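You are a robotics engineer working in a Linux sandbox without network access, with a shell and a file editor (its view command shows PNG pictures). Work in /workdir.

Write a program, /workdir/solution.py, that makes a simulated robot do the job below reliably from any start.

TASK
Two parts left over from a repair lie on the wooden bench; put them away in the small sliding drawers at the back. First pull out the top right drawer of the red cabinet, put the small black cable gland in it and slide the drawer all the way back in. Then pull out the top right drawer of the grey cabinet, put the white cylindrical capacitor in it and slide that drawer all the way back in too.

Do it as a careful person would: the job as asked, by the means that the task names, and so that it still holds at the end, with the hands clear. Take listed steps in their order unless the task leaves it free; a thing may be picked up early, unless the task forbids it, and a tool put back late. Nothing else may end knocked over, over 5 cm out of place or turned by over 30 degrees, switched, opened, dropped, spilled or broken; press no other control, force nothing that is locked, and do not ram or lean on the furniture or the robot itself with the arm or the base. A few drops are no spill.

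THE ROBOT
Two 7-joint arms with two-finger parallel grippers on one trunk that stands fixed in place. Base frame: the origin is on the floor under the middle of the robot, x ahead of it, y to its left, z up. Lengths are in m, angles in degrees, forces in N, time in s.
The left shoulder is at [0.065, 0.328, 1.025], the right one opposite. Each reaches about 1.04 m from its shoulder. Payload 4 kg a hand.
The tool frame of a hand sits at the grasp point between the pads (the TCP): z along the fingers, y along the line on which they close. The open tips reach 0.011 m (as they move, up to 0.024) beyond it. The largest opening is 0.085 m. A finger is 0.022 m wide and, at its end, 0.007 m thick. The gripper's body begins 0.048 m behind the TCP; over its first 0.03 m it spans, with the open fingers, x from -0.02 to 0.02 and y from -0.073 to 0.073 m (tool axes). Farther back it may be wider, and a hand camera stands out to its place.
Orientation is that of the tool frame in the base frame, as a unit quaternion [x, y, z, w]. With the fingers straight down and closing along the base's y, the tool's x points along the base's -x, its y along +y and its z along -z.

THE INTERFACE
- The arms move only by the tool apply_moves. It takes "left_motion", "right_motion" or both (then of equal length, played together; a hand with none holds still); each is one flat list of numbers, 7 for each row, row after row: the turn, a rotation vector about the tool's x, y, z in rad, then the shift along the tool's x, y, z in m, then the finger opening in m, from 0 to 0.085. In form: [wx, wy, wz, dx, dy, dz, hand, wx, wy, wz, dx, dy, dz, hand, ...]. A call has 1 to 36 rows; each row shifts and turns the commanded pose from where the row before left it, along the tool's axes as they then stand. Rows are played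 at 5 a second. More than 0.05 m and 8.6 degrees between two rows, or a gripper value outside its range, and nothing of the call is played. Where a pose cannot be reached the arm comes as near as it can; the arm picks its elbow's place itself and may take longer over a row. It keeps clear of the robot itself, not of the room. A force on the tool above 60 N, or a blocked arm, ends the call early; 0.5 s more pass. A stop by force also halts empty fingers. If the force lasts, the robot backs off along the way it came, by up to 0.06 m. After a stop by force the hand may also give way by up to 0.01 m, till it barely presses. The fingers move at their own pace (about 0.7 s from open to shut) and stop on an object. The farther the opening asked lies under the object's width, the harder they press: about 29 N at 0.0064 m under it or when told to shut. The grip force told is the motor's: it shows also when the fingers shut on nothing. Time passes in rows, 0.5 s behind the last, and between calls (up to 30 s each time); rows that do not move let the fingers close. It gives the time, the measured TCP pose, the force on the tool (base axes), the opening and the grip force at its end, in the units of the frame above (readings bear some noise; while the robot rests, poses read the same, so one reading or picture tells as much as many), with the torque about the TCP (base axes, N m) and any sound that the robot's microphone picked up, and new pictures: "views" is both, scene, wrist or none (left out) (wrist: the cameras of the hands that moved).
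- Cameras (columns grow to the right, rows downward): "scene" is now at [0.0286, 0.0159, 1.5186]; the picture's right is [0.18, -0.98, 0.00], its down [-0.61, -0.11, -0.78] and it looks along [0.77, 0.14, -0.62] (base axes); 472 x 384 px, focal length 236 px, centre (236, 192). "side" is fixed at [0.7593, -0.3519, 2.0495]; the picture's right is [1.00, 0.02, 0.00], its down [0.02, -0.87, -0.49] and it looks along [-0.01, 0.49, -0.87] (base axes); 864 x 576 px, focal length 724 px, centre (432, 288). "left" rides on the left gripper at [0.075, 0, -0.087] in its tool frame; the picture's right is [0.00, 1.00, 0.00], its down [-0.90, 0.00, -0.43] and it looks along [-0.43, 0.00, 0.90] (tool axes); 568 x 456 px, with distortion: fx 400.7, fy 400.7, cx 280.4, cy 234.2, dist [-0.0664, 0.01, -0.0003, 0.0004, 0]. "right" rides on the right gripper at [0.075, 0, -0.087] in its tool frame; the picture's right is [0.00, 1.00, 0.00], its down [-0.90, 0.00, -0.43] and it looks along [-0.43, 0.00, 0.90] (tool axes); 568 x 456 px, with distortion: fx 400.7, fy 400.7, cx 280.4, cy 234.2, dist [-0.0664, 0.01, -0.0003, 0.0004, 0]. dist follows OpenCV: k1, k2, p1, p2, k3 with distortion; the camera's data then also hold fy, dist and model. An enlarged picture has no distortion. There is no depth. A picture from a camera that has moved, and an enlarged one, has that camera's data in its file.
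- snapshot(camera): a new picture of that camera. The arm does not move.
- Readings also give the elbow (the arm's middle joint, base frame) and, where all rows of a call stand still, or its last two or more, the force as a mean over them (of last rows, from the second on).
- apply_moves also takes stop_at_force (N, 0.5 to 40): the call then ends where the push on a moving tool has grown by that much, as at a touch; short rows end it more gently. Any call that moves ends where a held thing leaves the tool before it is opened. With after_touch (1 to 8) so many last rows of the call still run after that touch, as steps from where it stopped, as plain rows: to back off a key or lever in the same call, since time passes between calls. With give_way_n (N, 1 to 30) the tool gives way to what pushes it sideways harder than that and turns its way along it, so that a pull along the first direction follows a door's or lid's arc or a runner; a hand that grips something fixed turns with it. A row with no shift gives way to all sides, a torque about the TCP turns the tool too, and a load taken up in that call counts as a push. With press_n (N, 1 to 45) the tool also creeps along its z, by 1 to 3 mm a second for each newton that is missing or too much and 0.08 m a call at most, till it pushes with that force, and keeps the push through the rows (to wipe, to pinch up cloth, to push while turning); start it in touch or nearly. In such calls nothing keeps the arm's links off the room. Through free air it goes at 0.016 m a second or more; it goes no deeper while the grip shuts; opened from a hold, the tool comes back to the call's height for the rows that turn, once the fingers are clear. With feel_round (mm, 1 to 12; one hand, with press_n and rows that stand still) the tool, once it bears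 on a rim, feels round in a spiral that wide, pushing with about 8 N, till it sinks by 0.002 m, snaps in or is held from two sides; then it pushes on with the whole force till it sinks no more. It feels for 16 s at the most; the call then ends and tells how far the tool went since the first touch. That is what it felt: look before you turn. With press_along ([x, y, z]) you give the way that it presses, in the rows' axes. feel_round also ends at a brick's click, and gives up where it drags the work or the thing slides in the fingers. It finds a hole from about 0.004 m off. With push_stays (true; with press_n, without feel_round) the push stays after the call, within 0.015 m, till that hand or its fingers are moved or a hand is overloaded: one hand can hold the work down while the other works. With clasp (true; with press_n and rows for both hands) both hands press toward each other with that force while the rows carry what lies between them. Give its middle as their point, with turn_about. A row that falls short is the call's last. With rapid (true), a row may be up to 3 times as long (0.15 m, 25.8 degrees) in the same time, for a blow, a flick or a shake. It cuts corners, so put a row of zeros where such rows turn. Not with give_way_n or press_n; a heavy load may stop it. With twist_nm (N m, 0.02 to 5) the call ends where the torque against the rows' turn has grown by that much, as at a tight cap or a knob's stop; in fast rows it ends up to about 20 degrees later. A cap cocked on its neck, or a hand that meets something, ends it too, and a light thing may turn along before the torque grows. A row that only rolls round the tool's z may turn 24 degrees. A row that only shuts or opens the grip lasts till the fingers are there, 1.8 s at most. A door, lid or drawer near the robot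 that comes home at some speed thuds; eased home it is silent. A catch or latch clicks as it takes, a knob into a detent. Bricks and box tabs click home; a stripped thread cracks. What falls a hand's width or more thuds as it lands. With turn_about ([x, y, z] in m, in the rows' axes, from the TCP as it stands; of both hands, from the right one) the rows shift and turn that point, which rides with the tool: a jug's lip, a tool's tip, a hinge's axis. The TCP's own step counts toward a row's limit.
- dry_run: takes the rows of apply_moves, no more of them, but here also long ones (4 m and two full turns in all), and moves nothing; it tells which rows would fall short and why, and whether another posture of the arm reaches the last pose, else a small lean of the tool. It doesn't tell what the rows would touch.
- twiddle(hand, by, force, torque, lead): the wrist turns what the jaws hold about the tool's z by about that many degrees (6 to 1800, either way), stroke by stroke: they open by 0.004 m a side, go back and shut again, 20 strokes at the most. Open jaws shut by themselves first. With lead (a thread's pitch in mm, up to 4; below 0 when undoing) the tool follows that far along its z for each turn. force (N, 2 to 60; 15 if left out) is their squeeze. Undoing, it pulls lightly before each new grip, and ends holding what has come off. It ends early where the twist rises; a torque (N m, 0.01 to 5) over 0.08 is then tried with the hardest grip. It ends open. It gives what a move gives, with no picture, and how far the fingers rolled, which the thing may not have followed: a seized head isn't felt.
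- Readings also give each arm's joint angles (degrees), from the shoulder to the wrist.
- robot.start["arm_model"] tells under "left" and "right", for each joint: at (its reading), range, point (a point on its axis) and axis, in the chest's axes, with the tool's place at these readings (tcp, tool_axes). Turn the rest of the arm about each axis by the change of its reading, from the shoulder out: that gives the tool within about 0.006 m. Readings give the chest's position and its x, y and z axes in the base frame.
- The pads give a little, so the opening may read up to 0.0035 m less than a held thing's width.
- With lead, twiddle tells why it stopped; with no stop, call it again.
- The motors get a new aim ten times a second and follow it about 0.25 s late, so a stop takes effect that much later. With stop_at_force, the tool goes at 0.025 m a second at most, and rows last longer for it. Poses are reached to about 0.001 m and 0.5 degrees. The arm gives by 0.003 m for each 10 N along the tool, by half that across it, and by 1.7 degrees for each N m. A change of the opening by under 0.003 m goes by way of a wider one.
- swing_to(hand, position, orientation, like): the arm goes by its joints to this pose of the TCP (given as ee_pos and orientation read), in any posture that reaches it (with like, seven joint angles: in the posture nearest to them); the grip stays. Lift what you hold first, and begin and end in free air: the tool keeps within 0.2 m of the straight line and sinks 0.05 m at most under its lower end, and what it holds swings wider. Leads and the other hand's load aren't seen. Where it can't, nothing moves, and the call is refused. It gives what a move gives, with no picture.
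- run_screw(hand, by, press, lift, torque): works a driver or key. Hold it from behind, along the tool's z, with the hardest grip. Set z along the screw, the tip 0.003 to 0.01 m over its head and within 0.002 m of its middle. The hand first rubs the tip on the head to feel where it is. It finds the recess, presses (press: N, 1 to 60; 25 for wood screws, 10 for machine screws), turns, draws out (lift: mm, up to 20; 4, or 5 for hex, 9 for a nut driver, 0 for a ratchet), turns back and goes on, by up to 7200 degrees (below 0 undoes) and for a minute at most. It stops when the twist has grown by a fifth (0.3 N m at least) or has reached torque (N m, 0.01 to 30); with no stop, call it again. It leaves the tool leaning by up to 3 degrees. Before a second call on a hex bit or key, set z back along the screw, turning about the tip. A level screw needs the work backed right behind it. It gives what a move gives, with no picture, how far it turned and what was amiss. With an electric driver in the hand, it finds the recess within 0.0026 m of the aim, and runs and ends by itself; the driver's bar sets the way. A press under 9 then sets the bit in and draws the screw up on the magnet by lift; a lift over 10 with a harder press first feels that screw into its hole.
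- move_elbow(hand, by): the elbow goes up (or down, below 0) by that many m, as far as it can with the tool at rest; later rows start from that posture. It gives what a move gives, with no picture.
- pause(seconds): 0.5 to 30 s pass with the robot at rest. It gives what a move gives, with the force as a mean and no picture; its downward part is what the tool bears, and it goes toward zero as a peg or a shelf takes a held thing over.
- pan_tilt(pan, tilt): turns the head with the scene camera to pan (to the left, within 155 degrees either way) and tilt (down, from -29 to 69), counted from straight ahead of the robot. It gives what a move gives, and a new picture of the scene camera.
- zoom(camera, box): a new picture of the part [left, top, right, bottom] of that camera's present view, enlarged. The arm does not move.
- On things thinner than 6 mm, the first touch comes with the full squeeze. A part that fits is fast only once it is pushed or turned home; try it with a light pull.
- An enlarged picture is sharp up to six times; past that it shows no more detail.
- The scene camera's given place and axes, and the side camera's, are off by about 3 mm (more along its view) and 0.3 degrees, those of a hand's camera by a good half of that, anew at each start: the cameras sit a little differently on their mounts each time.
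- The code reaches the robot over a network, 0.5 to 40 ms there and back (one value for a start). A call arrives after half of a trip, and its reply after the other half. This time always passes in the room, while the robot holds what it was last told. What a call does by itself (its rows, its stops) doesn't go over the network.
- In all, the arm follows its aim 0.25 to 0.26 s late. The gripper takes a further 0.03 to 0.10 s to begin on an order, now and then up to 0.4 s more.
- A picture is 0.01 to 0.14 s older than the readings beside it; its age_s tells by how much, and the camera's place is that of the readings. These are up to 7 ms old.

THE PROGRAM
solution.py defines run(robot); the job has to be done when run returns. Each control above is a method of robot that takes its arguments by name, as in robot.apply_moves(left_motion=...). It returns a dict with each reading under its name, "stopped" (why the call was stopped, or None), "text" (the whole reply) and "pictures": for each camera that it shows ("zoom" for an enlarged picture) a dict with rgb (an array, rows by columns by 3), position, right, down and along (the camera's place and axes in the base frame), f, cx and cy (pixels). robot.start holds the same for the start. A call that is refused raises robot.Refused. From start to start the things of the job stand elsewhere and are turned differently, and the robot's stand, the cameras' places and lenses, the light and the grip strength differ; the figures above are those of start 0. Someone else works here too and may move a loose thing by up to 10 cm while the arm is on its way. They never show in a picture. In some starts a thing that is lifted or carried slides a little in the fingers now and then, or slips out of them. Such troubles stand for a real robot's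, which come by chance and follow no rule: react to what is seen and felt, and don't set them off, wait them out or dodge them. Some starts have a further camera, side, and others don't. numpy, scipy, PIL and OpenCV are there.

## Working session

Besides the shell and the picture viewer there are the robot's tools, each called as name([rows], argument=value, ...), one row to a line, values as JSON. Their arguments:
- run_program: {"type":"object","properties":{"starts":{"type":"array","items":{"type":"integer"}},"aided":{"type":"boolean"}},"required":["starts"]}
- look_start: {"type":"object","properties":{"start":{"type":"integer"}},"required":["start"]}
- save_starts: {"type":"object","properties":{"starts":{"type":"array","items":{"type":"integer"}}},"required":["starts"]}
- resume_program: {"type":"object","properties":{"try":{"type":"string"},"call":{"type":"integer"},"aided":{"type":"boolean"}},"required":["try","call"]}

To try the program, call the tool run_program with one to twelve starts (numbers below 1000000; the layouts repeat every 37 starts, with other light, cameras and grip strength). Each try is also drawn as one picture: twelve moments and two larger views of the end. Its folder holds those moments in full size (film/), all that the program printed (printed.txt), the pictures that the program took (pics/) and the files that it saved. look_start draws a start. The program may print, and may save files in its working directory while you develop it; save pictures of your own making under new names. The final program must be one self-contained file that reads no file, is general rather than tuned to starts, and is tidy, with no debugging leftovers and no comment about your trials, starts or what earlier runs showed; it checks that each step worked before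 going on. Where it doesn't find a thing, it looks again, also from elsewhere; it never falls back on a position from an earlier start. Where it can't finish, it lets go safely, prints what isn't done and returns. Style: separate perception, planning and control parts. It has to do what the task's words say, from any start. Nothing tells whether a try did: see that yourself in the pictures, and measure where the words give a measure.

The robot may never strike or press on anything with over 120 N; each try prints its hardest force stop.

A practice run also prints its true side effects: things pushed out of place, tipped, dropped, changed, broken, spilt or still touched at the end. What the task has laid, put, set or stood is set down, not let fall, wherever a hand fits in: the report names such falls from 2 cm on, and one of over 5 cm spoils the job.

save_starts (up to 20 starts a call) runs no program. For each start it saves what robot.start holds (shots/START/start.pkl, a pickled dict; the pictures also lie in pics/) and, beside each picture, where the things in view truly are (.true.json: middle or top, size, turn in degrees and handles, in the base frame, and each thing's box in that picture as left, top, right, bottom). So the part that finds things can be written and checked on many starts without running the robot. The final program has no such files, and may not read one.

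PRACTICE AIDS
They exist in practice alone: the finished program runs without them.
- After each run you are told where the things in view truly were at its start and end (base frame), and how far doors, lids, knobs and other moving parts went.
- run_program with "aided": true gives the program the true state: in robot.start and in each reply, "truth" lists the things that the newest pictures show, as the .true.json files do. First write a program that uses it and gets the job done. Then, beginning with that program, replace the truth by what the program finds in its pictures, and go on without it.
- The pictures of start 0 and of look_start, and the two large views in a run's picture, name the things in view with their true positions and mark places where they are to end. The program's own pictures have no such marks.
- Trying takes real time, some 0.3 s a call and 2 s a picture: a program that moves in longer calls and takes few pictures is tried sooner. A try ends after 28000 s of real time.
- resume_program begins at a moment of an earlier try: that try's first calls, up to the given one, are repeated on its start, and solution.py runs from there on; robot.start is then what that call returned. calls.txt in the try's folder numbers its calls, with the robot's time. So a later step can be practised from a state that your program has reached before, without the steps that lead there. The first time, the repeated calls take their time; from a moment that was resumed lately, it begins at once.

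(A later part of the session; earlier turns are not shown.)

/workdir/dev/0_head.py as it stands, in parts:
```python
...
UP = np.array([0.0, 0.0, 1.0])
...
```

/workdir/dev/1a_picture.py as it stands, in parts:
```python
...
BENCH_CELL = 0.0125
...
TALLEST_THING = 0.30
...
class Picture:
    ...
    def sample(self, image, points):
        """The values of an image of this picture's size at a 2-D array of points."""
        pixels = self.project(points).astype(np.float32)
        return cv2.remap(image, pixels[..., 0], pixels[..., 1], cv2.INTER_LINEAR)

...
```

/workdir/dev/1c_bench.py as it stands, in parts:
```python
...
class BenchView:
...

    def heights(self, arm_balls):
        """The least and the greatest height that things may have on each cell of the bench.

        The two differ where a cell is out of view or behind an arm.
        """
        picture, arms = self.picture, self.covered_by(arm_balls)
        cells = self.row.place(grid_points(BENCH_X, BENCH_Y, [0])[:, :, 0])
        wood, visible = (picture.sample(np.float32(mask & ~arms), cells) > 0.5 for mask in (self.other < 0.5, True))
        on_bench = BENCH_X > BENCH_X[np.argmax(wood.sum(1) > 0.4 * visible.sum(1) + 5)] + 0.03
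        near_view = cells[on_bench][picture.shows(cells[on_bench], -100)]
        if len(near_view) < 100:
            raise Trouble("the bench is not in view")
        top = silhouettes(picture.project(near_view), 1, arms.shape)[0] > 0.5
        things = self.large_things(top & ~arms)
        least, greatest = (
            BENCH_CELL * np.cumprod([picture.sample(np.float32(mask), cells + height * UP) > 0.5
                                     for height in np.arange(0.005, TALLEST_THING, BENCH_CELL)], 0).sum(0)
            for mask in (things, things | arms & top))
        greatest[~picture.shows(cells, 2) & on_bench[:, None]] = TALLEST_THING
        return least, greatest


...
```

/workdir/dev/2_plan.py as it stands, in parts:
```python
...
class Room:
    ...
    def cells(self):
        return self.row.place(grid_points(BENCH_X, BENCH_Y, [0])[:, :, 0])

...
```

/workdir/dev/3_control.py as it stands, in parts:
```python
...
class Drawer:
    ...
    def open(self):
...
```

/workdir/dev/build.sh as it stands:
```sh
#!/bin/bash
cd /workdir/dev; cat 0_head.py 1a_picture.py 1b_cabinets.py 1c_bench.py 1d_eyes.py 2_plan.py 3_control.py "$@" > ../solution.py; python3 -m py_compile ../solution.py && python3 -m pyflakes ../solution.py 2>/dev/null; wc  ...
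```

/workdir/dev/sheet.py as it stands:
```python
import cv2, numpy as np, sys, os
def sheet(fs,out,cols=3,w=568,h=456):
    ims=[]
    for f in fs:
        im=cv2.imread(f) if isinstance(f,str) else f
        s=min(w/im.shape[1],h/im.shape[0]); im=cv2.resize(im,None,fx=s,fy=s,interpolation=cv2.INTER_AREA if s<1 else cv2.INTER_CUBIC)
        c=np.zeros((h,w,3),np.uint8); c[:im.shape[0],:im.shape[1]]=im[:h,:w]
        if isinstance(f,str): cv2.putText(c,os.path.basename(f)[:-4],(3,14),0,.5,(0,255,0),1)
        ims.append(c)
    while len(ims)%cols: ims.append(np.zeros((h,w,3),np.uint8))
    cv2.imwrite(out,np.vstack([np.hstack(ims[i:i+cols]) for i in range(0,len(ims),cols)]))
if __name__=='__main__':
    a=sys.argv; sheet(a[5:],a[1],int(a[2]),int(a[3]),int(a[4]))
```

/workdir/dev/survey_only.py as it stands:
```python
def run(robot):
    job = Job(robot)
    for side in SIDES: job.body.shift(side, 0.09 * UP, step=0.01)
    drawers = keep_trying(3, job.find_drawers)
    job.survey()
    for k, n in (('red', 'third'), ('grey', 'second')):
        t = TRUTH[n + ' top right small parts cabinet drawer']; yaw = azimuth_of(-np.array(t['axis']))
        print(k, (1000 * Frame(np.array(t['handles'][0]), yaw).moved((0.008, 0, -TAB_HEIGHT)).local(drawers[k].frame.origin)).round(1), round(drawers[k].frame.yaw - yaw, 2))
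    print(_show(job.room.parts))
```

View /tmp/a.png

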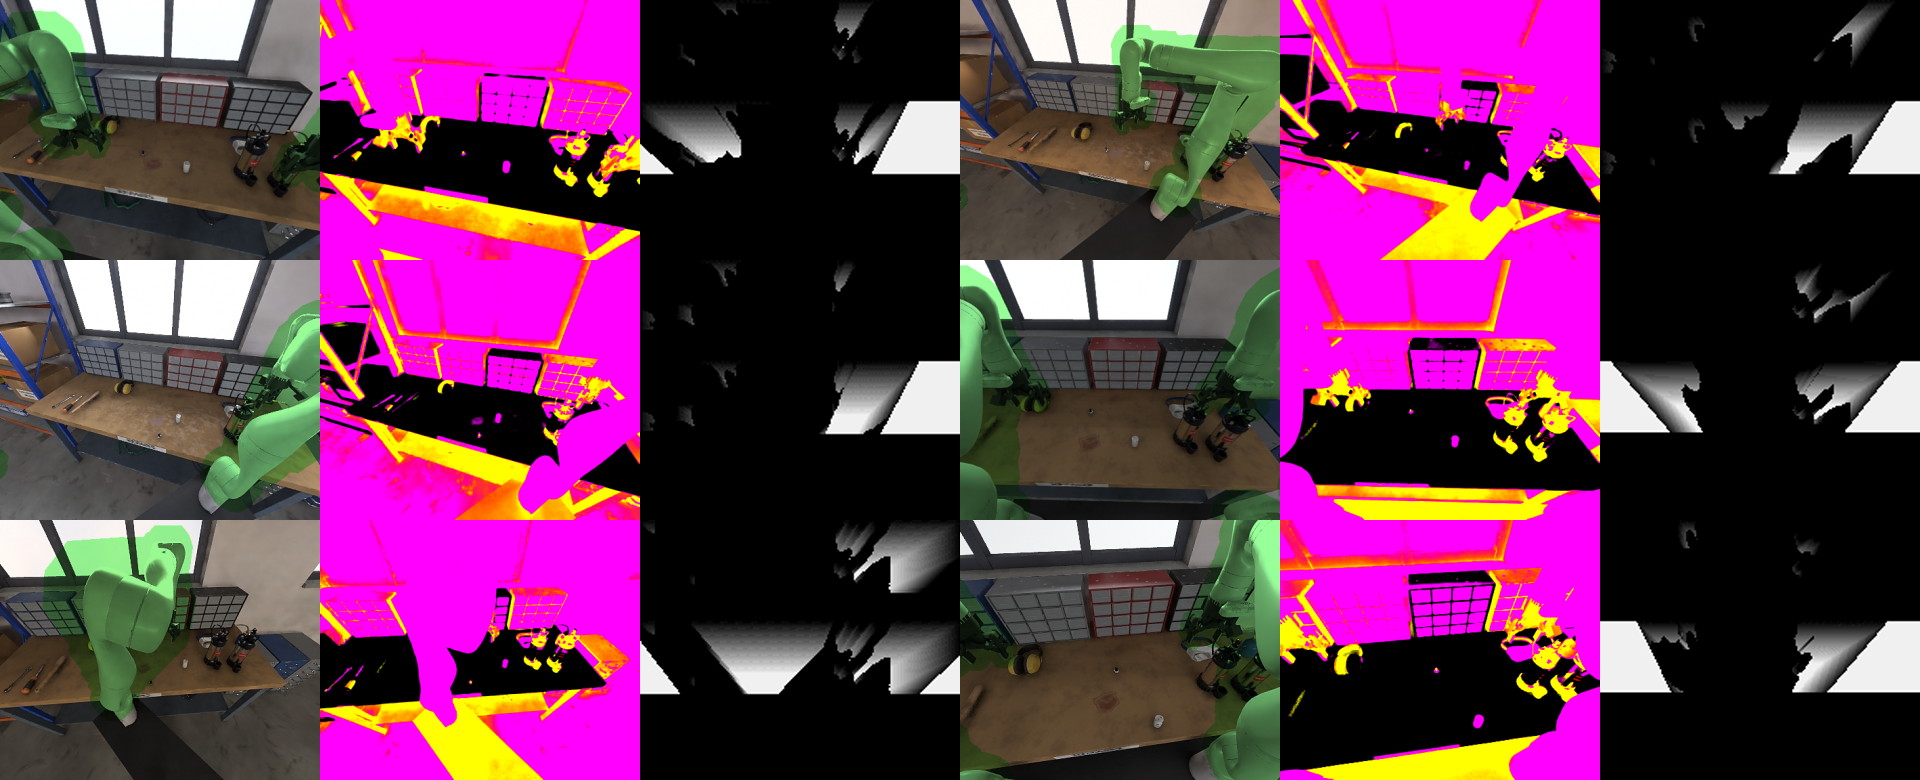

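```bash
cd /workdir/dev; python3 - <<'EOF'
s=open('1c_bench.py').read()
a=s.index('        least, greatest = (\n'); b=s.index('        greatest[~picture.shows')
s=s[:a]+'''        least, greatest = (self.columns(mask, cells) for mask in (things, things | arms & top))
'''+s[b:]
s=s.replace('''    def heights(self, arm_balls):''','''    def columns(self, mask, cells):
        """How high a column on each cell stays within a mask. It may have gaps, as bare metal mirrors the wood."""
        tops = np.zeros(cells.shape[:2])
        for height in np.arange(0.005, TALLEST_THING, BENCH_CELL):
            filled = self.picture.sample(np.float32(mask), cells + height * UP) > 0.5
            tops[filled & (height < np.where(tops > 0, tops + 0.15, 0.03))] = height + BENCH_CELL
        return tops

    def heights(self, arm_balls):''')
open('1c_bench.py','w').write(s)
EOF
./build.sh trace.py survey_only.py
```

```text
1533 ../solution.py
```

run_program(starts=[0,1,4,6,8,14,15,17,18,20,22,26], aided=true)

```text
start 0: the program crashed; ended at 73 s after 45 calls; force stops 0; side effects: none; picture: runs/008_start0/film.png
truly, at the start (base frame, m): third top right small parts cabinet drawer middle [1.035, -0.155, 1.098], slid to 0.0 (shut 0.0, open 0.125); cable gland middle [0.623, 0.221, 0.867], turned -157.0 degrees; third top right small parts cabinet drawer inside top [1.037, -0.155, 1.081], turned -90.0 degrees; second top right small parts cabinet drawer middle [1.035, 0.275, 1.098], slid to 0.0 (shut 0.0, open 0.125); capacitor middle [0.561, -0.02, 0.881], turned 109.0 degrees; second top right small parts cabinet drawer inside top [1.037, 0.275, 1.081], turned -90.0 degrees; returned pump middle [0.558, -0.447, 0.99], turned -105.0 degrees; returned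 pump middle [0.59, -0.304, 0.99], turned -70.0 degrees
truly, at the end (base frame, m): third top right small parts cabinet drawer middle [1.035, -0.155, 1.098], slid to 0.0 (shut 0.0, open 0.125); cable gland middle [0.623, 0.221, 0.867], turned -157.0 degrees; second top right small parts cabinet drawer middle [1.035, 0.275, 1.098], slid to 0.0 (shut 0.0, open 0.125); capacitor middle [0.561, -0.02, 0.881], turned 109.0 degrees
truly, parts that move: third top right small parts cabinet drawer slides from 0 (shut) to 125 (open) mm: 0 at the start, 0 to 0 on the way, 0 at the end; second top right small parts cabinet drawer slides from 0 (shut) to 125 (open) mm: 0 at the start, 0 to 0 on the way, 0 at the end
Trying again: the grey cabinet is not in sight.
Trying again: the grey cabinet is not in sight.
Traceback (most recent call last):
  File "solution.py", line 1528, in run
    drawers = keep_trying(3, job.find_drawers)
  File "solution.py", line 989, in keep_trying
    return step(*arguments)
  File "solution.py", line 1274, in find_drawers
    cabinets = {"red": red, "grey": self.eyes.find_grey_cabinet(red)}
                                    ~~~~~~~~~~~~~~~~~~~~~~~~~~~^^^^^
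  File "solution.py", line 1511, in w
    r = f(*a, **k); log('  >', name, _show(r)); return r
  File "solution.py", line 512, in find_grey_cabinet
    raise Trouble("the grey cabinet is not in sight")
<run_path>.Trouble: the grey cabinet is not in sight

start 1: the program crashed; ended at 79 s after 46 calls; force stops 0; side effects: none; picture: runs/008_start1/film.png
truly, at the start (base frame, m): third top right small parts cabinet drawer middle [0.785, -0.205, 1.098], slid to 0.0 (shut 0.0, open 0.125); cable gland middle [0.495, 0.015, 0.867], turned -95.0 degrees; second top right small parts cabinet drawer middle [0.785, 0.225, 1.098], slid to 0.0 (shut 0.0, open 0.125); capacitor middle [0.217, -0.088, 0.881], turned 173.0 degrees; second top right small parts cabinet drawer inside top [0.787, 0.225, 1.081], turned -90.0 degrees; returned pump middle [0.343, -0.353, 0.99], turned -78.0 degrees; returned pump middle [0.308, -0.497, 0.99], turned -105.0 degrees; ear defenders middle [0.55, 0.4, 0.891], turned -90.0 degrees; safety goggles middle [0.55, -0.4, 0.887], turned -80.0 degrees; wire brush middle [0.32, 0.65, 0.87], turned -5.0 degrees; oil can middle [0.5, -0.62, 0.943], turned -90.0 degrees; second top third small parts cabinet drawer middle [0.785, 0.322, 1.098], slid to 0.0 (shut 0.0, open 0.125); fourth top left small parts cabinet drawer middle [0.785, -0.344, 1.098], slid to 0.0 (shut 0.0, open 0.125); second top second small parts cabinet drawer middle [0.785, 0.419, 1.098], slid to 0.0 (shut 0.0, open 0.125); second second third small parts cabinet drawer middle [0.785, 0.322, 1.025], slid to 0.0 (shut 0.0, open 0.125); fourth second left small parts cabinet drawer middle [0.785, -0.344, 1.025], slid to 0.0 (shut 0.0, open 0.125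)
truly, at the end (base frame, m): third top right small parts cabinet drawer middle [0.785, -0.205, 1.098], slid to 0.0 (shut 0.0, open 0.125); cable gland middle [0.495, 0.015, 0.867], turned -95.0 degrees; third top right small parts cabinet drawer inside top [0.787, -0.205, 1.081], turned -90.0 degrees; second top right small parts cabinet drawer middle [0.785, 0.225, 1.098], slid to 0.0 (shut 0.0, open 0.125); capacitor middle [0.217, -0.088, 0.881], turned 173.0 degrees
truly, parts that move: third top right small parts cabinet drawer slides from 0 (shut) to 125 (open) mm: 0 at the start, 0 to 0 on the way, 0 at the end; second top right small parts cabinet drawer slides from 0 (shut) to 125 (open) mm: 0 at the start, 0 to 0 on the way, 0 at the end; second top third small parts cabinet drawer slides from 0 (shut) to 125 (open) mm: 0 at the start, 0 to 0 on the way, 0 at the end; fourth top left small parts cabinet drawer slides from 0 (shut) to 125 (open) mm: 0 at the start, 0 to 0 on the way, 0 at the end; second top second small parts cabinet drawer slides from 0 (shut) to 125 (open) mm: 0 at the start, 0 to 0 on the way, 0 at the end; second second third small parts cabinet drawer slides from 0 (shut) to 125 (open) mm: 0 at the start, 0 to 0 on the way, 0 at the end; fourth second left small parts cabinet drawer slides from 0 (shut) to 125 (open) mm: 0 at the start, 0 to 0 on the way, 0 at the end; fourth top second small parts cabinet drawer slides from 0 (shut) to 125 (open) mm: 0 at the start, 0 to 0 on the way, 0 at the end
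Trying again: the grey cabinet is not in sight.
Trying again: the grey cabinet is not in sight.
Traceback (most recent call last):
  File "solution.py", line 1528, in run
    drawers = keep_trying(3, job.find_drawers)
  File "solution.py", line 989, in keep_trying
    return step(*arguments)
  File "solution.py", line 1274, in find_drawers
    cabinets = {"red": red, "grey": self.eyes.find_grey_cabinet(red)}
                                    ~~~~~~~~~~~~~~~~~~~~~~~~~~~^^^^^
  File "solution.py", line 1511, in w
    r = f(*a, **k); log('  >', name, _show(r)); return r
  File "solution.py", line 512, in find_grey_cabinet
    raise Trouble("the grey cabinet is not in sight")
<run_path>.Trouble: the grey cabinet is not in sight

start 4: the program crashed; ended at 79 s after 45 calls; force stops 0; side effects: none; picture: runs/008_start4/film.png
truly, at the start (base frame, m): third top right small parts cabinet drawer middle [0.551, -0.842, 1.098], slid to 0.0 (shut 0.0, open 0.125); cable gland middle [0.494, -0.248, 0.867], turned 106.0 degrees; third top right small parts cabinet drawer inside top [0.552, -0.843, 1.081], turned -135.0 degrees; second top right small parts cabinet drawer middle [0.855, -0.538, 1.098], slid to 0.0 (shut 0.0, open 0.125); capacitor middle [0.247, -0.387, 0.881], turned 83.0 degrees; returned pump middle [0.131, -0.632, 0.99], turned -115.0 degrees
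truly, at the end (base frame, m): third top right small parts cabinet drawer middle [0.551, -0.842, 1.098], slid to 0.0 (shut 0.0, open 0.125); cable gland middle [0.494, -0.248, 0.867], turned 106.0 degrees; third top right small parts cabinet drawer inside top [0.552, -0.843, 1.081], turned -135.0 degrees; second top right small parts cabinet drawer middle [0.855, -0.538, 1.098], slid to 0.0 (shut 0.0, open 0.125); capacitor middle [0.247, -0.387, 0.881], turned 83.0 degrees; returned pump middle [0.008, -0.71, 0.99], turned -150.0 degrees; oil can middle [0.057, -0.933, 0.943], turned -135.0 degrees; fourth top right small parts cabinet drawer middle [0.247, -1.146, 1.098], slid to 0.0 (shut 0.0, open 0.125); fourth top third small parts cabinet drawer middle [0.316, -1.077, 1.098], slid to 0.0 (shut 0.0, open 0.125); fourth second right small parts cabinet drawer middle [0.247, -1.146, 1.025], slid to 0.0 (shut 0.0, open 0.125)
truly, parts that move: third top right small parts cabinet drawer slides from 0 (shut) to 125 (open) mm: 0 at the start, 0 to 0 on the way, 0 at the end; second top right small parts cabinet drawer slides from 0 (shut) to 125 (open) mm: 0 at the start, 0 to 0 on the way, 0 at the end; third top left small parts cabinet drawer slides from 0 (shut) to 125 (open) mm: 0 at the start, 0 to 0 on the way, 0 at the end; third top second small parts cabinet drawer slides from 0 (shut) to 125 (open) mm: 0 at the start, 0 to 0 on the way, 0 at the end; third top third small parts cabinet drawer slides from 0 (shut) to 125 (open) mm: 0 at the start, 0 to 0 on the way, 0 at the end; third second left small parts cabinet drawer slides from 0 (shut) to 125 (open) mm: 0 at the start, 0 to 0 on the way, 0 at the end; third second second small parts cabinet drawer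 slides from 0 (shut) to 125 (open) mm: 0 at the start, 0 to 0 on the way, 0 at the end; second second right small parts cabinet drawer slides from 0 (shut) to 125 (open) mm: 0 at the start, 0 to 0 on the way, 0 at the end
Trying again: the grey cabinet is not in sight.
Trying again: the grey cabinet is not in sight.
Traceback (most recent call last):
  File "solution.py", line 1528, in run
    drawers = keep_trying(3, job.find_drawers)
  File "solution.py", line 989, in keep_trying
    return step(*arguments)
  File "solution.py", line 1274, in find_drawers
    cabinets = {"red": red, "grey": self.eyes.find_grey_cabinet(red)}
                                    ~~~~~~~~~~~~~~~~~~~~~~~~~~~^^^^^
  File "solution.py", line 1511, in w
    r = f(*a, **k); log('  >', name, _show(r)); return r
  File "solution.py", line 512, in find_grey_cabinet
    raise Trouble("the grey cabinet is not in sight")
<run_path>.Trouble: the grey cabinet is not in sight

start 6: the program ran to its end; ended at 49 s after 25 calls; force stops 0; side effects: none; picture: runs/008_start6/film.png
truly, at the start (base frame, m): third top right small parts cabinet drawer middle [0.586, -0.877, 1.098], slid to 0.0 (shut 0.0, open 0.125); cable gland middle [0.511, -0.364, 0.867], turned 1.0 degrees; second top right small parts cabinet drawer middle [0.891, -0.573, 1.098], slid to 0.0 (shut 0.0, open 0.125); capacitor middle [0.298, -0.546, 0.881], turned -108.0 degrees; returned pump middle [0.167, -0.667, 0.99], turned -115.0 degrees
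truly, at the end (base frame, m): third top right small parts cabinet drawer middle [0.586, -0.877, 1.098], slid to 0.0 (shut 0.0, open 0.125); cable gland middle [0.511, -0.364, 0.867], turned 1.0 degrees; third top right small parts cabinet drawer inside top [0.588, -0.878, 1.081], turned -135.0 degrees; second top right small parts cabinet drawer middle [0.891, -0.573, 1.098], slid to 0.0 (shut 0.0, open 0.125); capacitor middle [0.298, -0.546, 0.881], turned -108.0 degrees; returned pump middle [0.043, -0.746, 0.99], turned -150.0 degrees; oil can middle [0.092, -0.969, 0.943], turned -135.0 degrees
truly, parts that move: third top right small parts cabinet drawer slides from 0 (shut) to 125 (open) mm: 0 at the start, 0 to 0 on the way, 0 at the end; second top right small parts cabinet drawer slides from 0 (shut) to 125 (open) mm: 0 at the start, 0 to 0 on the way, 0 at the end; third top third small parts cabinet drawer slides from 0 (shut) to 125 (open) mm: 0 at the start, 0 to 0 on the way, 0 at the end; third top second small parts cabinet drawer slides from 0 (shut) to 125 (open) mm: 0 at the start, 0 to 0 on the way, 0 at the end; third top left small parts cabinet drawer slides from 0 (shut) to 125 (open) mm: 0 at the start, 0 to 0 on the way, 0 at the end; third second third small parts cabinet drawer slides from 0 (shut) to 125 (open) mm: 0 at the start, 0 to 0 on the way, 0 at the end; third second second small parts cabinet drawer slides from 0 (shut) to 125 (open) mm: 0 at the start, 0 to 0 on the way, 0 at the end; third second right small parts cabinet drawer slides from 0 (shut) to 125 (open) mm: 0 at the start, 0 to 0 on the way, 0 at the end
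red [21.4  6.5 -6.4] -0.31
grey [   9.1 -855.     6.6] 0.16
cable gland mid [ 0.5281 -0.3689  0.8606] standing match 0.58 TRUE [0.511, -0.364, 0.867] tilt 0 yaw 1.0; capacitor mid [ 0.3109 -0.5518  0.8706] standing match 0.94 TRUE [0.298, -0.546, 0.881] tilt 0 yaw -108.0

start 8: the program crashed; ended at 71 s after 44 calls; force stops 0; side effects: none; picture: runs/008_start8/film.png
truly, at the start (base frame, m): third top right small parts cabinet drawer middle [0.622, -0.842, 1.098], slid to 0.0 (shut 0.0, open 0.125); cable gland middle [0.4, -0.25, 0.867], turned 107.0 degrees; second top right small parts cabinet drawer middle [0.926, -0.538, 1.098], slid to 0.0 (shut 0.0, open 0.125); capacitor middle [0.441, -0.412, 0.881], turned 69.0 degrees; second top right small parts cabinet drawer inside top [0.927, -0.539, 1.081], turned -135.0 degrees; returned pump middle [0.202, -0.632, 0.99], turned -115.0 degrees; returned pump middle [0.079, -0.71, 0.99], turned -150.0 degrees; safety goggles middle [0.318, -0.813, 0.887], turned -125.0 degrees; oil can middle [0.128, -0.933, 0.943], turned -135.0 degrees
truly, at the end (base frame, m): third top right small parts cabinet drawer middle [0.622, -0.842, 1.098], slid to 0.0 (shut 0.0, open 0.125); cable gland middle [0.4, -0.25, 0.867], turned 107.0 degrees; third top right small parts cabinet drawer inside top [0.623, -0.843, 1.081], turned -135.0 degrees; second top right small parts cabinet drawer middle [0.926, -0.538, 1.098], slid to 0.0 (shut 0.0, open 0.125); capacitor middle [0.441, -0.412, 0.881], turned 69.0 degrees; returned pump middle [0.079, -0.71, 0.99], turned -150.0 degrees; oil can middle [0.128, -0.933, 0.943], turned -135.0 degrees
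truly, parts that move: third top right small parts cabinet drawer slides from 0 (shut) to 125 (open) mm: 0 at the start, 0 to 0 on the way, 0 at the end; second top right small parts cabinet drawer slides from 0 (shut) to 125 (open) mm: 0 at the start, 0 to 0 on the way, 0 at the end; fourth top second small parts cabinet drawer slides from 0 (shut) to 125 (open) mm: 0 at the start, 0 to 0 on the way, 0 at the end; fourth top third small parts cabinet drawer slides from 0 (shut) to 125 (open) mm: 0 at the start, 0 to 0 on the way, 0 at the end; fourth top right small parts cabinet drawer slides from 0 (shut) to 125 (open) mm: 0 at the start, 0 to 0 on the way, 0 at the end
Trying again: the grey cabinet is not in sight.
Trying again: the grey cabinet is not in sight.
Traceback (most recent call last):
  File "solution.py", line 1528, in run
    drawers = keep_trying(3, job.find_drawers)
  File "solution.py", line 989, in keep_trying
    return step(*arguments)
  File "solution.py", line 1274, in find_drawers
    cabinets = {"red": red, "grey": self.eyes.find_grey_cabinet(red)}
                                    ~~~~~~~~~~~~~~~~~~~~~~~~~~~^^^^^
  File "solution.py", line 1511, in w
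    r = f(*a, **k); log('  >', name, _show(r)); return r
  File "solution.py", line 512, in find_grey_cabinet
    raise Trouble("the grey cabinet is not in sight")
<run_path>.Trouble: the grey cabinet is not in sight

start 14: the program crashed; ended at 76 s after 44 calls; force stops 0; side effects: none; picture: runs/008_start14/film.png
truly, at the start (base frame, m): third top right small parts cabinet drawer middle [0.935, -0.255, 1.098], slid to 0.0 (shut 0.0, open 0.125); cable gland middle [0.441, 0.114, 0.867], turned 47.0 degrees; third top right small parts cabinet drawer inside top [0.937, -0.255, 1.081], turned -90.0 degrees; second top right small parts cabinet drawer middle [0.935, 0.175, 1.098], slid to 0.0 (shut 0.0, open 0.125); capacitor middle [0.601, -0.167, 0.881], turned -146.0 degrees; returned pump middle [0.49, -0.404, 0.99], turned -70.0 degrees; returned pump middle [0.458, -0.547, 0.99], turned -105.0 degrees; wire brush middle [0.47, 0.6, 0.87], turned -5.0 degrees; safety goggles middle [0.7, -0.45, 0.887], turned -80.0 degrees; ear defenders middle [0.73, 0.398, 0.891], turned -90.0 degrees
truly, at the end (base frame, m): third top right small parts cabinet drawer middle [0.935, -0.255, 1.098], slid to 0.0 (shut 0.0, open 0.125); cable gland middle [0.441, 0.114, 0.867], turned 47.0 degrees; third top right small parts cabinet drawer inside top [0.937, -0.255, 1.081], turned -90.0 degrees; second top right small parts cabinet drawer middle [0.935, 0.175, 1.098], slid to 0.0 (shut 0.0, open 0.125); capacitor middle [0.601, -0.167, 0.881], turned -146.0 degrees
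truly, parts that move: third top right small parts cabinet drawer slides from 0 (shut) to 125 (open) mm: 0 at the start, 0 to 0 on the way, 0 at the end; second top right small parts cabinet drawer slides from 0 (shut) to 125 (open) mm: 0 at the start, 0 to 0 on the way, 0 at the end
Trying again: the grey cabinet is not in sight.
Trying again: the grey cabinet is not in sight.
Traceback (most recent call last):
  File "solution.py", line 1528, in run
    drawers = keep_trying(3, job.find_drawers)
  File "solution.py", line 989, in keep_trying
    return step(*arguments)
  File "solution.py", line 1274, in find_drawers
    cabinets = {"red": red, "grey": self.eyes.find_grey_cabinet(red)}
                                    ~~~~~~~~~~~~~~~~~~~~~~~~~~~^^^^^
  File "solution.py", line 1511, in w
    r = f(*a, **k); log('  >', name, _show(r)); return r
  File "solution.py", line 512, in find_grey_cabinet
    raise Trouble("the grey cabinet is not in sight")
<run_path>.Trouble: the grey cabinet is not in sight

start 15: the program crashed; ended at 74 s after 44 calls; force stops 0; side effects: none; picture: runs/008_start15/film.png
truly, at the start (base frame, m): third top right small parts cabinet drawer middle [0.842, 0.551, 1.098], slid to 0.0 (shut 0.0, open 0.125); cable gland middle [0.368, 0.47, 0.867], turned -123.0 degrees; second top right small parts cabinet drawer middle [0.538, 0.855, 1.098], slid to 0.0 (shut 0.0, open 0.125); capacitor middle [0.516, 0.352, 0.881], turned -123.0 degrees; returned pump middle [0.632, 0.131, 0.99], turned -25.0 degrees
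truly, at the end (base frame, m): third top right small parts cabinet drawer middle [0.842, 0.551, 1.098], slid to 0.0 (shut 0.0, open 0.125); cable gland middle [0.368, 0.47, 0.867], turned -123.0 degrees; third top right small parts cabinet drawer inside top [0.843, 0.552, 1.081], turned -45.0 degrees; second top right small parts cabinet drawer middle [0.538, 0.855, 1.098], slid to 0.0 (shut 0.0, open 0.125); capacitor middle [0.516, 0.352, 0.881], turned -123.0 degrees; top right small parts cabinet drawer middle [0.234, 1.159, 1.098], slid to 0.0 (shut 0.0, open 0.125); second top left small parts cabinet drawer middle [0.332, 1.061, 1.098], slid to 0.0 (shut 0.0, open 0.125); second right small parts cabinet drawer middle [0.234, 1.159, 1.025], slid to 0.0 (shut 0.0, open 0.125)
truly, parts that move: third top right small parts cabinet drawer slides from 0 (shut) to 125 (open) mm: 0 at the start, 0 to 0 on the way, 0 at the end; second top right small parts cabinet drawer slides from 0 (shut) to 125 (open) mm: 0 at the start, 0 to 0 on the way, 0 at the end; third top left small parts cabinet drawer slides from 0 (shut) to 125 (open) mm: 0 at the start, 0 to 0 on the way, 0 at the end; third top second small parts cabinet drawer slides from 0 (shut) to 125 (open) mm: 0 at the start, 0 to 0 on the way, 0 at the end; third second left small parts cabinet drawer slides from 0 (shut) to 125 (open) mm: 0 at the start, 0 to 0 on the way, 0 at the end; second top third small parts cabinet drawer slides from 0 (shut) to 125 (open) mm: 0 at the start, 0 to 0 on the way, 0 at the end; second top second small parts cabinet drawer slides from 0 (shut) to 125 (open) mm: 0 at the start, 0 to 0 on the way, 0 at the end; second second third small parts cabinet drawer slides from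 0 (shut) to 125 (open) mm: 0 at the start, 0 to 0 on the way, 0 at the end
Trying again: the grey cabinet is not in sight.
Trying again: the grey cabinet is not in sight.
Traceback (most recent call last):
  File "solution.py", line 1528, in run
    drawers = keep_trying(3, job.find_drawers)
  File "solution.py", line 989, in keep_trying
    return step(*arguments)
  File "solution.py", line 1274, in find_drawers
    cabinets = {"red": red, "grey": self.eyes.find_grey_cabinet(red)}
                                    ~~~~~~~~~~~~~~~~~~~~~~~~~~~^^^^^
  File "solution.py", line 1511, in w
    r = f(*a, **k); log('  >', name, _show(r)); return r
  File "solution.py", line 512, in find_grey_cabinet
    raise Trouble("the grey cabinet is not in sight")
<run_path>.Trouble: the grey cabinet is not in sight

start 17: the program crashed; ended at 75 s after 44 calls; force stops 0; side effects: none; picture: runs/008_start17/film.png
truly, at the start (base frame, m): third top right small parts cabinet drawer middle [0.835, -0.155, 1.098], slid to 0.0 (shut 0.0, open 0.125); cable gland middle [0.556, 0.179, 0.867], turned -13.0 degrees; third top right small parts cabinet drawer inside top [0.837, -0.155, 1.081], turned -90.0 degrees; second top right small parts cabinet drawer middle [0.835, 0.275, 1.098], slid to 0.0 (shut 0.0, open 0.125); capacitor middle [0.368, -0.065, 0.881], turned 68.0 degrees; returned pump middle [0.391, -0.304, 0.991], turned -69.0 degrees; returned pump middle [0.358, -0.447, 0.99], turned -105.0 degrees; safety goggles middle [0.6, -0.35, 0.887], turned -80.0 degrees; ear defenders middle [0.63, 0.511, 0.891], turned -90.0 degrees; oil can middle [0.55, -0.57, 0.943], turned -90.0 degrees; wire brush middle [0.37, 0.7, 0.87], turned -5.0 degrees
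truly, at the end (base frame, m): third top right small parts cabinet drawer middle [0.835, -0.155, 1.098], slid to 0.0 (shut 0.0, open 0.125); cable gland middle [0.556, 0.179, 0.867], turned -13.0 degrees; third top right small parts cabinet drawer inside top [0.837, -0.155, 1.081], turned -90.0 degrees; second top right small parts cabinet drawer middle [0.835, 0.275, 1.098], slid to 0.0 (shut 0.0, open 0.125); capacitor middle [0.368, -0.065, 0.881], turned 68.0 degrees
truly, parts that move: third top right small parts cabinet drawer slides from 0 (shut) to 125 (open) mm: 0 at the start, 0 to 0 on the way, 0 at the end; second top right small parts cabinet drawer slides from 0 (shut) to 125 (open) mm: 0 at the start, 0 to 0 on the way, 0 at the end; fourth top third small parts cabinet drawer slides from 0 (shut) to 125 (open) mm: 0 at the start, 0 to 0 on the way, 0 at the end; fourth top second small parts cabinet drawer slides from 0 (shut) to 125 (open) mm: 0 at the start, 0 to 0 on the way, 0 at the end
Trying again: the grey cabinet is not in sight.
Trying again: the grey cabinet is not in sight.
Traceback (most recent call last):
  File "solution.py", line 1528, in run
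    drawers = keep_trying(3, job.find_drawers)
  File "solution.py", line 989, in keep_trying
    return step(*arguments)
  File "solution.py", line 1274, in find_drawers
    cabinets = {"red": red, "grey": self.eyes.find_grey_cabinet(red)}
                                    ~~~~~~~~~~~~~~~~~~~~~~~~~~~^^^^^
  File "solution.py", line 1511, in w
    r = f(*a, **k); log('  >', name, _show(r)); return r
  File "solution.py", line 512, in find_grey_cabinet
    raise Trouble("the grey cabinet is not in sight")
<run_path>.Trouble: the grey cabinet is not in sight

start 18: the program crashed; ended at 71 s after 44 calls; force stops 0; side effects: none; picture: runs/008_start18/film.png
truly, at the start (base frame, m): third top right small parts cabinet drawer middle [0.842, 0.551, 1.098], slid to 0.0 (shut 0.0, open 0.125); cable gland middle [0.25, 0.33, 0.867], turned -123.0 degrees; third top right small parts cabinet drawer inside top [0.843, 0.552, 1.081], turned -45.0 degrees; second top right small parts cabinet drawer middle [0.538, 0.855, 1.098], slid to 0.0 (shut 0.0, open 0.125); capacitor middle [0.486, 0.249, 0.881], turned 179.0 degrees; returned pump middle [0.632, 0.131, 0.99], turned -25.0 degrees
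truly, at the end (base frame, m): third top right small parts cabinet drawer middle [0.842, 0.551, 1.098], slid to 0.0 (shut 0.0, open 0.125); cable gland middle [0.25, 0.33, 0.867], turned -123.0 degrees; third top right small parts cabinet drawer inside top [0.843, 0.552, 1.081], turned -45.0 degrees; second top right small parts cabinet drawer middle [0.538, 0.855, 1.098], slid to 0.0 (shut 0.0, open 0.125); capacitor middle [0.486, 0.249, 0.881], turned 179.0 degrees; top right small parts cabinet drawer middle [0.234, 1.159, 1.098], slid to 0.0 (shut 0.0, open 0.125); wire brush middle [-0.092, 0.827, 0.87], turned 40.0 degrees; top third small parts cabinet drawer middle [0.165, 1.228, 1.098], slid to 0.0 (shut 0.0, open 0.125); cross screwdriver middle [-0.177, 0.884, 0.865], turned 50.0 degrees; top second small parts cabinet drawer middle [0.096, 1.296, 1.098], slid to 0.0 (shut 0.0, open 0.125); second top left small parts cabinet drawer middle [0.332, 1.061, 1.098], slid to 0.0 (shut 0.0, open 0.125); second right small parts cabinet drawer middle [0.234, 1.159, 1.025], slid to 0.0 (shut 0.0, open 0.125); second third small parts cabinet drawer middle [0.165, 1.228, 1.025], slid to 0.0 (shut 0.0, open 0.125)
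truly, parts that move: third top right small parts cabinet drawer slides from 0 (shut) to 125 (open) mm: 0 at the start, 0 to 0 on the way, 0 at the end; second top right small parts cabinet drawer slides from 0 (shut) to 125 (open) mm: 0 at the start, 0 to 0 on the way, 0 at the end; third top left small parts cabinet drawer slides from 0 (shut) to 125 (open) mm: 0 at the start, 0 to 0 on the way, 0 at the end; third top second small parts cabinet drawer slides from 0 (shut) to 125 (open) mm: 0 at the start, 0 to 0 on the way, 0 at the end; third second left small parts cabinet drawer slides from 0 (shut) to 125 (open) mm: 0 at the start, 0 to 0 on the way, 0 at the end; third second second small parts cabinet drawer slides from 0 (shut) to 125 (open) mm: 0 at the start, 0 to 0 on the way, 0 at the end; second second right small parts cabinet drawer slides from 0 (shut) to 125 (open) mm: 0 at the start, 0 to 0 on the way, 0 at the end; second top third small parts cabinet drawer slides from 0 (shut) to 125 (open) mm: 0 at the start, 0 to 0 on the way, 0 at the end
Trying again: the grey cabinet is not in sight.
Trying again: the grey cabinet is not in sight.
Traceback (most recent call last):
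  File "solution.py", line 1528, in run
    drawers = keep_trying(3, job.find_drawers)
  File "solution.py", line 989, in keep_trying
    return step(*arguments)
  File "solution.py", line 1274, in find_drawers
    cabinets = {"red": red, "grey": self.eyes.find_grey_cabinet(red)}
                                    ~~~~~~~~~~~~~~~~~~~~~~~~~~~^^^^^
  File "solution.py", line 1511, in w
    r = f(*a, **k); log('  >', name, _show(r)); return r
  File "solution.py", line 512, in find_grey_cabinet
    raise Trouble("the grey cabinet is not in sight")
<run_path>.Trouble: the grey cabinet is not in sight

start 20: the program ran to its end; ended at 51 s after 25 calls; force stops 0; side effects: none; picture: runs/008_start20/film.png
truly, at the start (base frame, m): third top right small parts cabinet drawer middle [0.912, 0.551, 1.098], slid to 0.0 (shut 0.0, open 0.125); cable gland middle [0.372, 0.431, 0.867], turned -156.0 degrees; third top right small parts cabinet drawer inside top [0.914, 0.552, 1.081], turned -45.0 degrees; second top right small parts cabinet drawer middle [0.608, 0.855, 1.098], slid to 0.0 (shut 0.0, open 0.125); capacitor middle [0.673, 0.348, 0.881], turned 53.0 degrees; returned pump middle [0.702, 0.131, 0.99], turned -25.0 degrees
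truly, at the end (base frame, m): third top right small parts cabinet drawer middle [0.912, 0.551, 1.098], slid to 0.0 (shut 0.0, open 0.125); cable gland middle [0.372, 0.431, 0.867], turned -156.0 degrees; second top right small parts cabinet drawer middle [0.608, 0.855, 1.098], slid to 0.0 (shut 0.0, open 0.125); capacitor middle [0.673, 0.348, 0.881], turned 53.0 degrees; wire brush middle [-0.021, 0.827, 0.87], turned 40.0 degrees; cross screwdriver middle [-0.106, 0.884, 0.865], turned 50.0 degrees; spanner middle [-0.177, 0.955, 0.854], turned 35.0 degrees
truly, parts that move: third top right small parts cabinet drawer slides from 0 (shut) to 125 (open) mm: 0 at the start, 0 to 0 on the way, 0 at the end; second top right small parts cabinet drawer slides from 0 (shut) to 125 (open) mm: 0 at the start, 0 to 0 on the way, 0 at the end; second top third small parts cabinet drawer slides from 0 (shut) to 125 (open) mm: 0 at the start, 0 to 0 on the way, 0 at the end; second top second small parts cabinet drawer slides from 0 (shut) to 125 (open) mm: 0 at the start, 0 to 0 on the way, 0 at the end; second top left small parts cabinet drawer slides from 0 (shut) to 125 (open) mm: 0 at the start, 0 to 0 on the way, 0 at the end; second second third small parts cabinet drawer slides from 0 (shut) to 125 (open) mm: 0 at the start, 0 to 0 on the way, 0 at the end; second second second small parts cabinet drawer slides from 0 (shut) to 125 (open) mm: 0 at the start, 0 to 0 on the way, 0 at the end; second second right small parts cabinet drawer slides from 0 (shut) to 125 (open) mm: 0 at the start, 0 to 0 on the way, 0 at the end
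red [-0.7 -0.7 -0.7] -0.13
grey [  5.6 424.4  -3.5] 1.17
cable gland mid [0.3722 0.4276 0.8663] standing match 0.65 TRUE [0.372, 0.431, 0.867] tilt 0 yaw -156.0; capacitor mid [0.6734 0.3435 0.8763] standing match 0.93 TRUE [0.673, 0.348, 0.881] tilt 0 yaw 53.0

start 22: the program crashed; ended at 75 s after 44 calls; force stops 0; side effects: none; picture: runs/008_start22/film.png
truly, at the start (base frame, m): third top right small parts cabinet drawer middle [0.785, -0.305, 1.098], slid to 0.0 (shut 0.0, open 0.125); cable gland middle [0.466, -0.053, 0.867], turned 145.0 degrees; third top right small parts cabinet drawer inside top [0.787, -0.305, 1.081], turned -90.0 degrees; second top right small parts cabinet drawer middle [0.785, 0.125, 1.098], slid to 0.0 (shut 0.0, open 0.125); capacitor middle [0.209, -0.18, 0.881], turned -70.0 degrees; returned pump middle [0.34, -0.454, 0.99], turned -70.0 degrees; ear defenders middle [0.58, 0.37, 0.891], turned -90.0 degrees; returned pump middle [0.308, -0.597, 0.99], turned -105.0 degrees; safety goggles middle [0.55, -0.5, 0.887], turned -80.0 degrees; wire brush middle [0.32, 0.55, 0.87], turned -5.0 degrees; second top second small parts cabinet drawer middle [0.785, 0.319, 1.098], slid to 0.0 (shut 0.0, open 0.125); second top left small parts cabinet drawer middle [0.785, 0.416, 1.098], slid to 0.0 (shut 0.0, open 0.125); cross screwdriver middle [0.3, 0.65, 0.865], turned 5.0 degrees; second second second small parts cabinet drawer middle [0.785, 0.319, 1.025], slid to 0.0 (shut 0.0, open 0.125); third second right small parts cabinet drawer middle [0.785, -0.305, 1.025], slid to 0.0 (shut 0.0, open 0.125); fourth top left small parts cabinet drawer middle [0.785, -0.444, 1.098], slid to 0.0 (shut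 0.0, open 0.125)
truly, at the end (base frame, m): third top right small parts cabinet drawer middle [0.785, -0.305, 1.098], slid to 0.0 (shut 0.0, open 0.125); cable gland middle [0.466, -0.053, 0.867], turned 145.0 degrees; third top right small parts cabinet drawer inside top [0.787, -0.305, 1.081], turned -90.0 degrees; second top right small parts cabinet drawer middle [0.785, 0.125, 1.098], slid to 0.0 (shut 0.0, open 0.125); capacitor middle [0.209, -0.18, 0.881], turned -70.0 degrees
truly, parts that move: third top right small parts cabinet drawer slides from 0 (shut) to 125 (open) mm: 0 at the start, 0 to 0 on the way, 0 at the end; second top right small parts cabinet drawer slides from 0 (shut) to 125 (open) mm: 0 at the start, 0 to 0 on the way, 0 at the end; second top second small parts cabinet drawer slides from 0 (shut) to 125 (open) mm: 0 at the start, 0 to 0 on the way, 0 at the end; second top left small parts cabinet drawer slides from 0 (shut) to 125 (open) mm: 0 at the start, 0 to 0 on the way, 0 at the end; second second second small parts cabinet drawer slides from 0 (shut) to 125 (open) mm: 0 at the start, 0 to 0 on the way, 0 at the end; third second right small parts cabinet drawer slides from 0 (shut) to 125 (open) mm: 0 at the start, 0 to 0 on the way, 0 at the end; fourth top left small parts cabinet drawer slides from 0 (shut) to 125 (open) mm: 0 at the start, 0 to 0 on the way, 0 at the end; third top third small parts cabinet drawer slides from 0 (shut) to 125 (open) mm: 0 at the start, 0 to 0 on the way, 0 at the end
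Trying again: the grey cabinet is not in sight.
Trying again: the grey cabinet is not in sight.
Traceback (most recent call last):
  File "solution.py", line 1528, in run
    drawers = keep_trying(3, job.find_drawers)
  File "solution.py", line 989, in keep_trying
    return step(*arguments)
  File "solution.py", line 1274, in find_drawers
    cabinets = {"red": red, "grey": self.eyes.find_grey_cabinet(red)}
                                    ~~~~~~~~~~~~~~~~~~~~~~~~~~~^^^^^
  File "solution.py", line 1511, in w
    r = f(*a, **k); log('  >', name, _show(r)); return r
  File "solution.py", line 512, in find_grey_cabinet
    raise Trouble("the grey cabinet is not in sight")
<run_path>.Trouble: the grey cabinet is not in sight

start 26: the program crashed; ended at 77 s after 45 calls; force stops 0; side effects: none; picture: runs/008_start26/film.png
truly, at the start (base frame, m): third top right small parts cabinet drawer middle [0.785, -0.205, 1.098], slid to 0.0 (shut 0.0, open 0.125); cable gland middle [0.38, 0.08, 0.867], turned -11.0 degrees; third top right small parts cabinet drawer inside top [0.786, -0.205, 1.081], turned -90.0 degrees; second top right small parts cabinet drawer middle [0.785, 0.225, 1.098], slid to 0.0 (shut 0.0, open 0.125); capacitor middle [0.337, -0.073, 0.881], turned -180.0 degrees; second top right small parts cabinet drawer inside top [0.786, 0.225, 1.081], turned -90.0 degrees; returned pump middle [0.343, -0.354, 0.99], turned -78.0 degrees; returned pump middle [0.308, -0.497, 0.99], turned -105.0 degrees; safety goggles middle [0.55, -0.4, 0.887], turned -80.0 degrees; ear defenders middle [0.615, 0.4, 0.891], turned -90.0 degrees; wire brush middle [0.32, 0.65, 0.87], turned -5.0 degrees; oil can middle [0.5, -0.62, 0.943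], turned -90.0 degrees; fourth top left small parts cabinet drawer middle [0.785, -0.344, 1.098], slid to 0.0 (shut 0.0, open 0.125); second top third small parts cabinet drawer middle [0.785, 0.322, 1.098], slid to 0.0 (shut 0.0, open 0.125); second top second small parts cabinet drawer middle [0.785, 0.419, 1.098], slid to 0.0 (shut 0.0, open 0.125); fourth second left small parts cabinet drawer middle [0.785, -0.344, 1.025], slid to 0.0 (shut 0.0, open 0.125)
truly, at the end (base frame, m): third top right small parts cabinet drawer middle [0.785, -0.205, 1.098], slid to 0.0 (shut 0.0, open 0.125); cable gland middle [0.38, 0.08, 0.867], turned -11.0 degrees; third top right small parts cabinet drawer inside top [0.786, -0.205, 1.081], turned -90.0 degrees; second top right small parts cabinet drawer middle [0.785, 0.225, 1.098], slid to 0.0 (shut 0.0, open 0.125); capacitor middle [0.337, -0.073, 0.881], turned -180.0 degrees
truly, parts that move: third top right small parts cabinet drawer slides from 0 (shut) to 125 (open) mm: 0 at the start, 0 to 0 on the way, 0 at the end; second top right small parts cabinet drawer slides from 0 (shut) to 125 (open) mm: 0 at the start, 0 to 0 on the way, 0 at the end; fourth top left small parts cabinet drawer slides from 0 (shut) to 125 (open) mm: 0 at the start, 0 to 0 on the way, 0 at the end; second top third small parts cabinet drawer slides from 0 (shut) to 125 (open) mm: 0 at the start, 0 to 0 on the way, 0 at the end; second top second small parts cabinet drawer slides from 0 (shut) to 125 (open) mm: 0 at the start, 0 to 0 on the way, 0 at the end; fourth second left small parts cabinet drawer slides from 0 (shut) to 125 (open) mm: 0 at the start, 0 to 0 on the way, 0 at the end; fourth top second small parts cabinet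 drawer slides from 0 (shut) to 125 (open) mm: 0 at the start, 0 to 0 on the way, 0 at the end; fourth second second small parts cabinet drawer slides from 0 (shut) to 125 (open) mm: 0 at the start, 0 to 0 on the way, 0 at the end
Trying again: the grey cabinet is not in sight.
Trying again: the grey cabinet is not in sight.
Traceback (most recent call last):
  File "solution.py", line 1528, in run
    drawers = keep_trying(3, job.find_drawers)
  File "solution.py", line 989, in keep_trying
    return step(*arguments)
  File "solution.py", line 1274, in find_drawers
    cabinets = {"red": red, "grey": self.eyes.find_grey_cabinet(red)}
                                    ~~~~~~~~~~~~~~~~~~~~~~~~~~~^^^^^
  File "solution.py", line 1511, in w
    r = f(*a, **k); log('  >', name, _show(r)); return r
  File "solution.py", line 512, in find_grey_cabinet
    raise Trouble("the grey cabinet is not in sight")
<run_path>.Trouble: the grey cabinet is not in sight
```

```bash
cd /workdir; mkdir -p data; cp -r runs/008_* data/; for i in 0 6 17 20; do echo == $i; grep -v swing data/008_start$i/trace.txt | sed -n 3,18p | cut -c1-150 | grep -v pan_tilt; done; ls data/008_start0/pics | grep png | tr '\n' ' '; python3 dev/sheet.py /tmp/a.png 5 380 310 $(ls data/008_start0/pics/*.png | sed -n 5,14p) $(ls data/008_start6/pics/*.png | sed -n 5,19p)
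```

```text
== 0
13 _traced<zoom<find_red_cabinet zoom {'camera': 'scene', 'box': [191, 88, 380, 242]}
  > frame_shade [0.5067 0.1994 0.2004]
  > find_red_cabinet Frame [ 0.9634 -0.0099  0.8467] yaw -0.46
15 _traced<zoom<close_up zoom {'camera': 'scene', 'box': [184, 146, 307, 246]}
  > frame_shade [0.4026 0.4011 0.4107]
17 _traced<zoom<close_up zoom {'camera': 'scene', 'box': [156, 149, 278, 248]}
  > frame_shade [0.3331 0.3249 0.3298]
19 _traced<zoom<close_up zoom {'camera': 'scene', 'box': [197, 157, 302, 243]}
  > frame_shade [0.2037 0.2639 0.4099]
21 _traced<zoom<close_up zoom {'camera': 'scene', 'box': [164, 159, 270, 245]}
!! Trying again: the grey cabinet is not in sight.
== 6
15 _traced<zoom<find_red_cabinet zoom {'camera': 'scene', 'box': [191, 102, 341, 225]}
  > frame_shade [0.5938 0.2497 0.2457]
  > find_red_cabinet Frame [ 0.6568 -0.7318  0.8436] yaw -45.31
17 _traced<zoom<close_up zoom {'camera': 'scene', 'box': [196, 157, 293, 236]}
  > frame_shade [0.4979 0.4965 0.5052]
19 _traced<zoom<close_up zoom {'camera': 'scene', 'box': [173, 158, 269, 236]}
  > frame_shade [0.596  0.5934 0.5967]
  > find_grey_cabinet Frame [ 0.3421 -1.0274  0.8566] yaw -44.84
21 _traced<zoom<find_parts zoom {'camera': 'scene', 'box': [157, 128, 314, 256]}
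  > find cable gland mid [ 0.5281 -0.3689  0.8606] standing match 0.58 TRUE [0.511, -0.364, 0.867] tilt 0 yaw 1.0
  > find capacitor mid [ 0.3109 -0.5518  0.8706] standing match 0.94 TRUE [0.298, -0.546, 0.881] tilt 0 yaw -108.0
22 _traced<zoom<find_parts zoom {'camera': 'scene', 'box': [288, 149, 445, 277]}
== 17
12 _traced<zoom<find_red_cabinet zoom {'camera': 'scene', 'box': [158, 110, 327, 248]}
  > frame_shade [0.5903 0.2391 0.2311]
  > find_red_cabinet Frame [ 0.7734 -0.0129  0.8439] yaw -0.29
14 _traced<zoom<close_up zoom {'camera': 'scene', 'box': [191, 147, 316, 249]}
  > frame_shade [0.4876 0.4803 0.4824]
16 _traced<zoom<close_up zoom {'camera': 'scene', 'box': [153, 148, 277, 249]}
  > frame_shade [0.1883 0.1847 0.1868]
18 _traced<zoom<close_up zoom {'camera': 'scene', 'box': [198, 157, 309, 248]}
  > frame_shade [0.2344 0.3026 0.4594]
20 _traced<zoom<close_up zoom {'camera': 'scene', 'box': [161, 158, 271, 248]}
!! Trying again: the grey cabinet is not in sight.
== 20
12 _traced<zoom<find_red_cabinet zoom {'camera': 'scene', 'box': [201, 96, 365, 230]}
  > frame_shade [0.5347 0.209  0.1949]
  > find_red_cabinet Frame [0.757  0.5998 0.8493] yaw 44.87
14 _traced<zoom<close_up zoom {'camera': 'scene', 'box': [185, 145, 303, 241]}
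  > frame_shade [0.4147 0.4076 0.4064]
16 _traced<zoom<close_up zoom {'camera': 'scene', 'box': [169, 156, 268, 237]}
  > frame_shade [0.1604 0.1535 0.1462]
18 _traced<zoom<close_up zoom {'camera': 'scene', 'box': [202, 158, 299, 237]}
  > frame_shade [0.9714 0.9751 0.9733]
  > find_grey_cabinet Frame [0.1546 1.2075 0.8465] yaw 46.17
20 _traced<zoom<find_parts zoom {'camera': 'scene', 'box': [157, 128, 314, 256]}
000_left.png 000_right.png 000_scene.png 000_side.png 017_scene.png 018_zoom.png 019_scene.png 020_zoom.png 021_scene.png 022_zoom.png 023_scene.png 024_zoom.png 025_scene.png 026_zoom.png 029_scene.png 030_zoom.png 031_scene.png 032_zoom.png 033_scene.png 034_zoom.png 035_scene.png 036_zoom.png 037_scene.png 038_zoom.png 041_scene.png 042_zoom.png 043_scene.png 044_zoom.png 045_scene.png 046_zoom.png 047_scene.png 048_zoom.png 049_scene.png 050_zoom.png 
```

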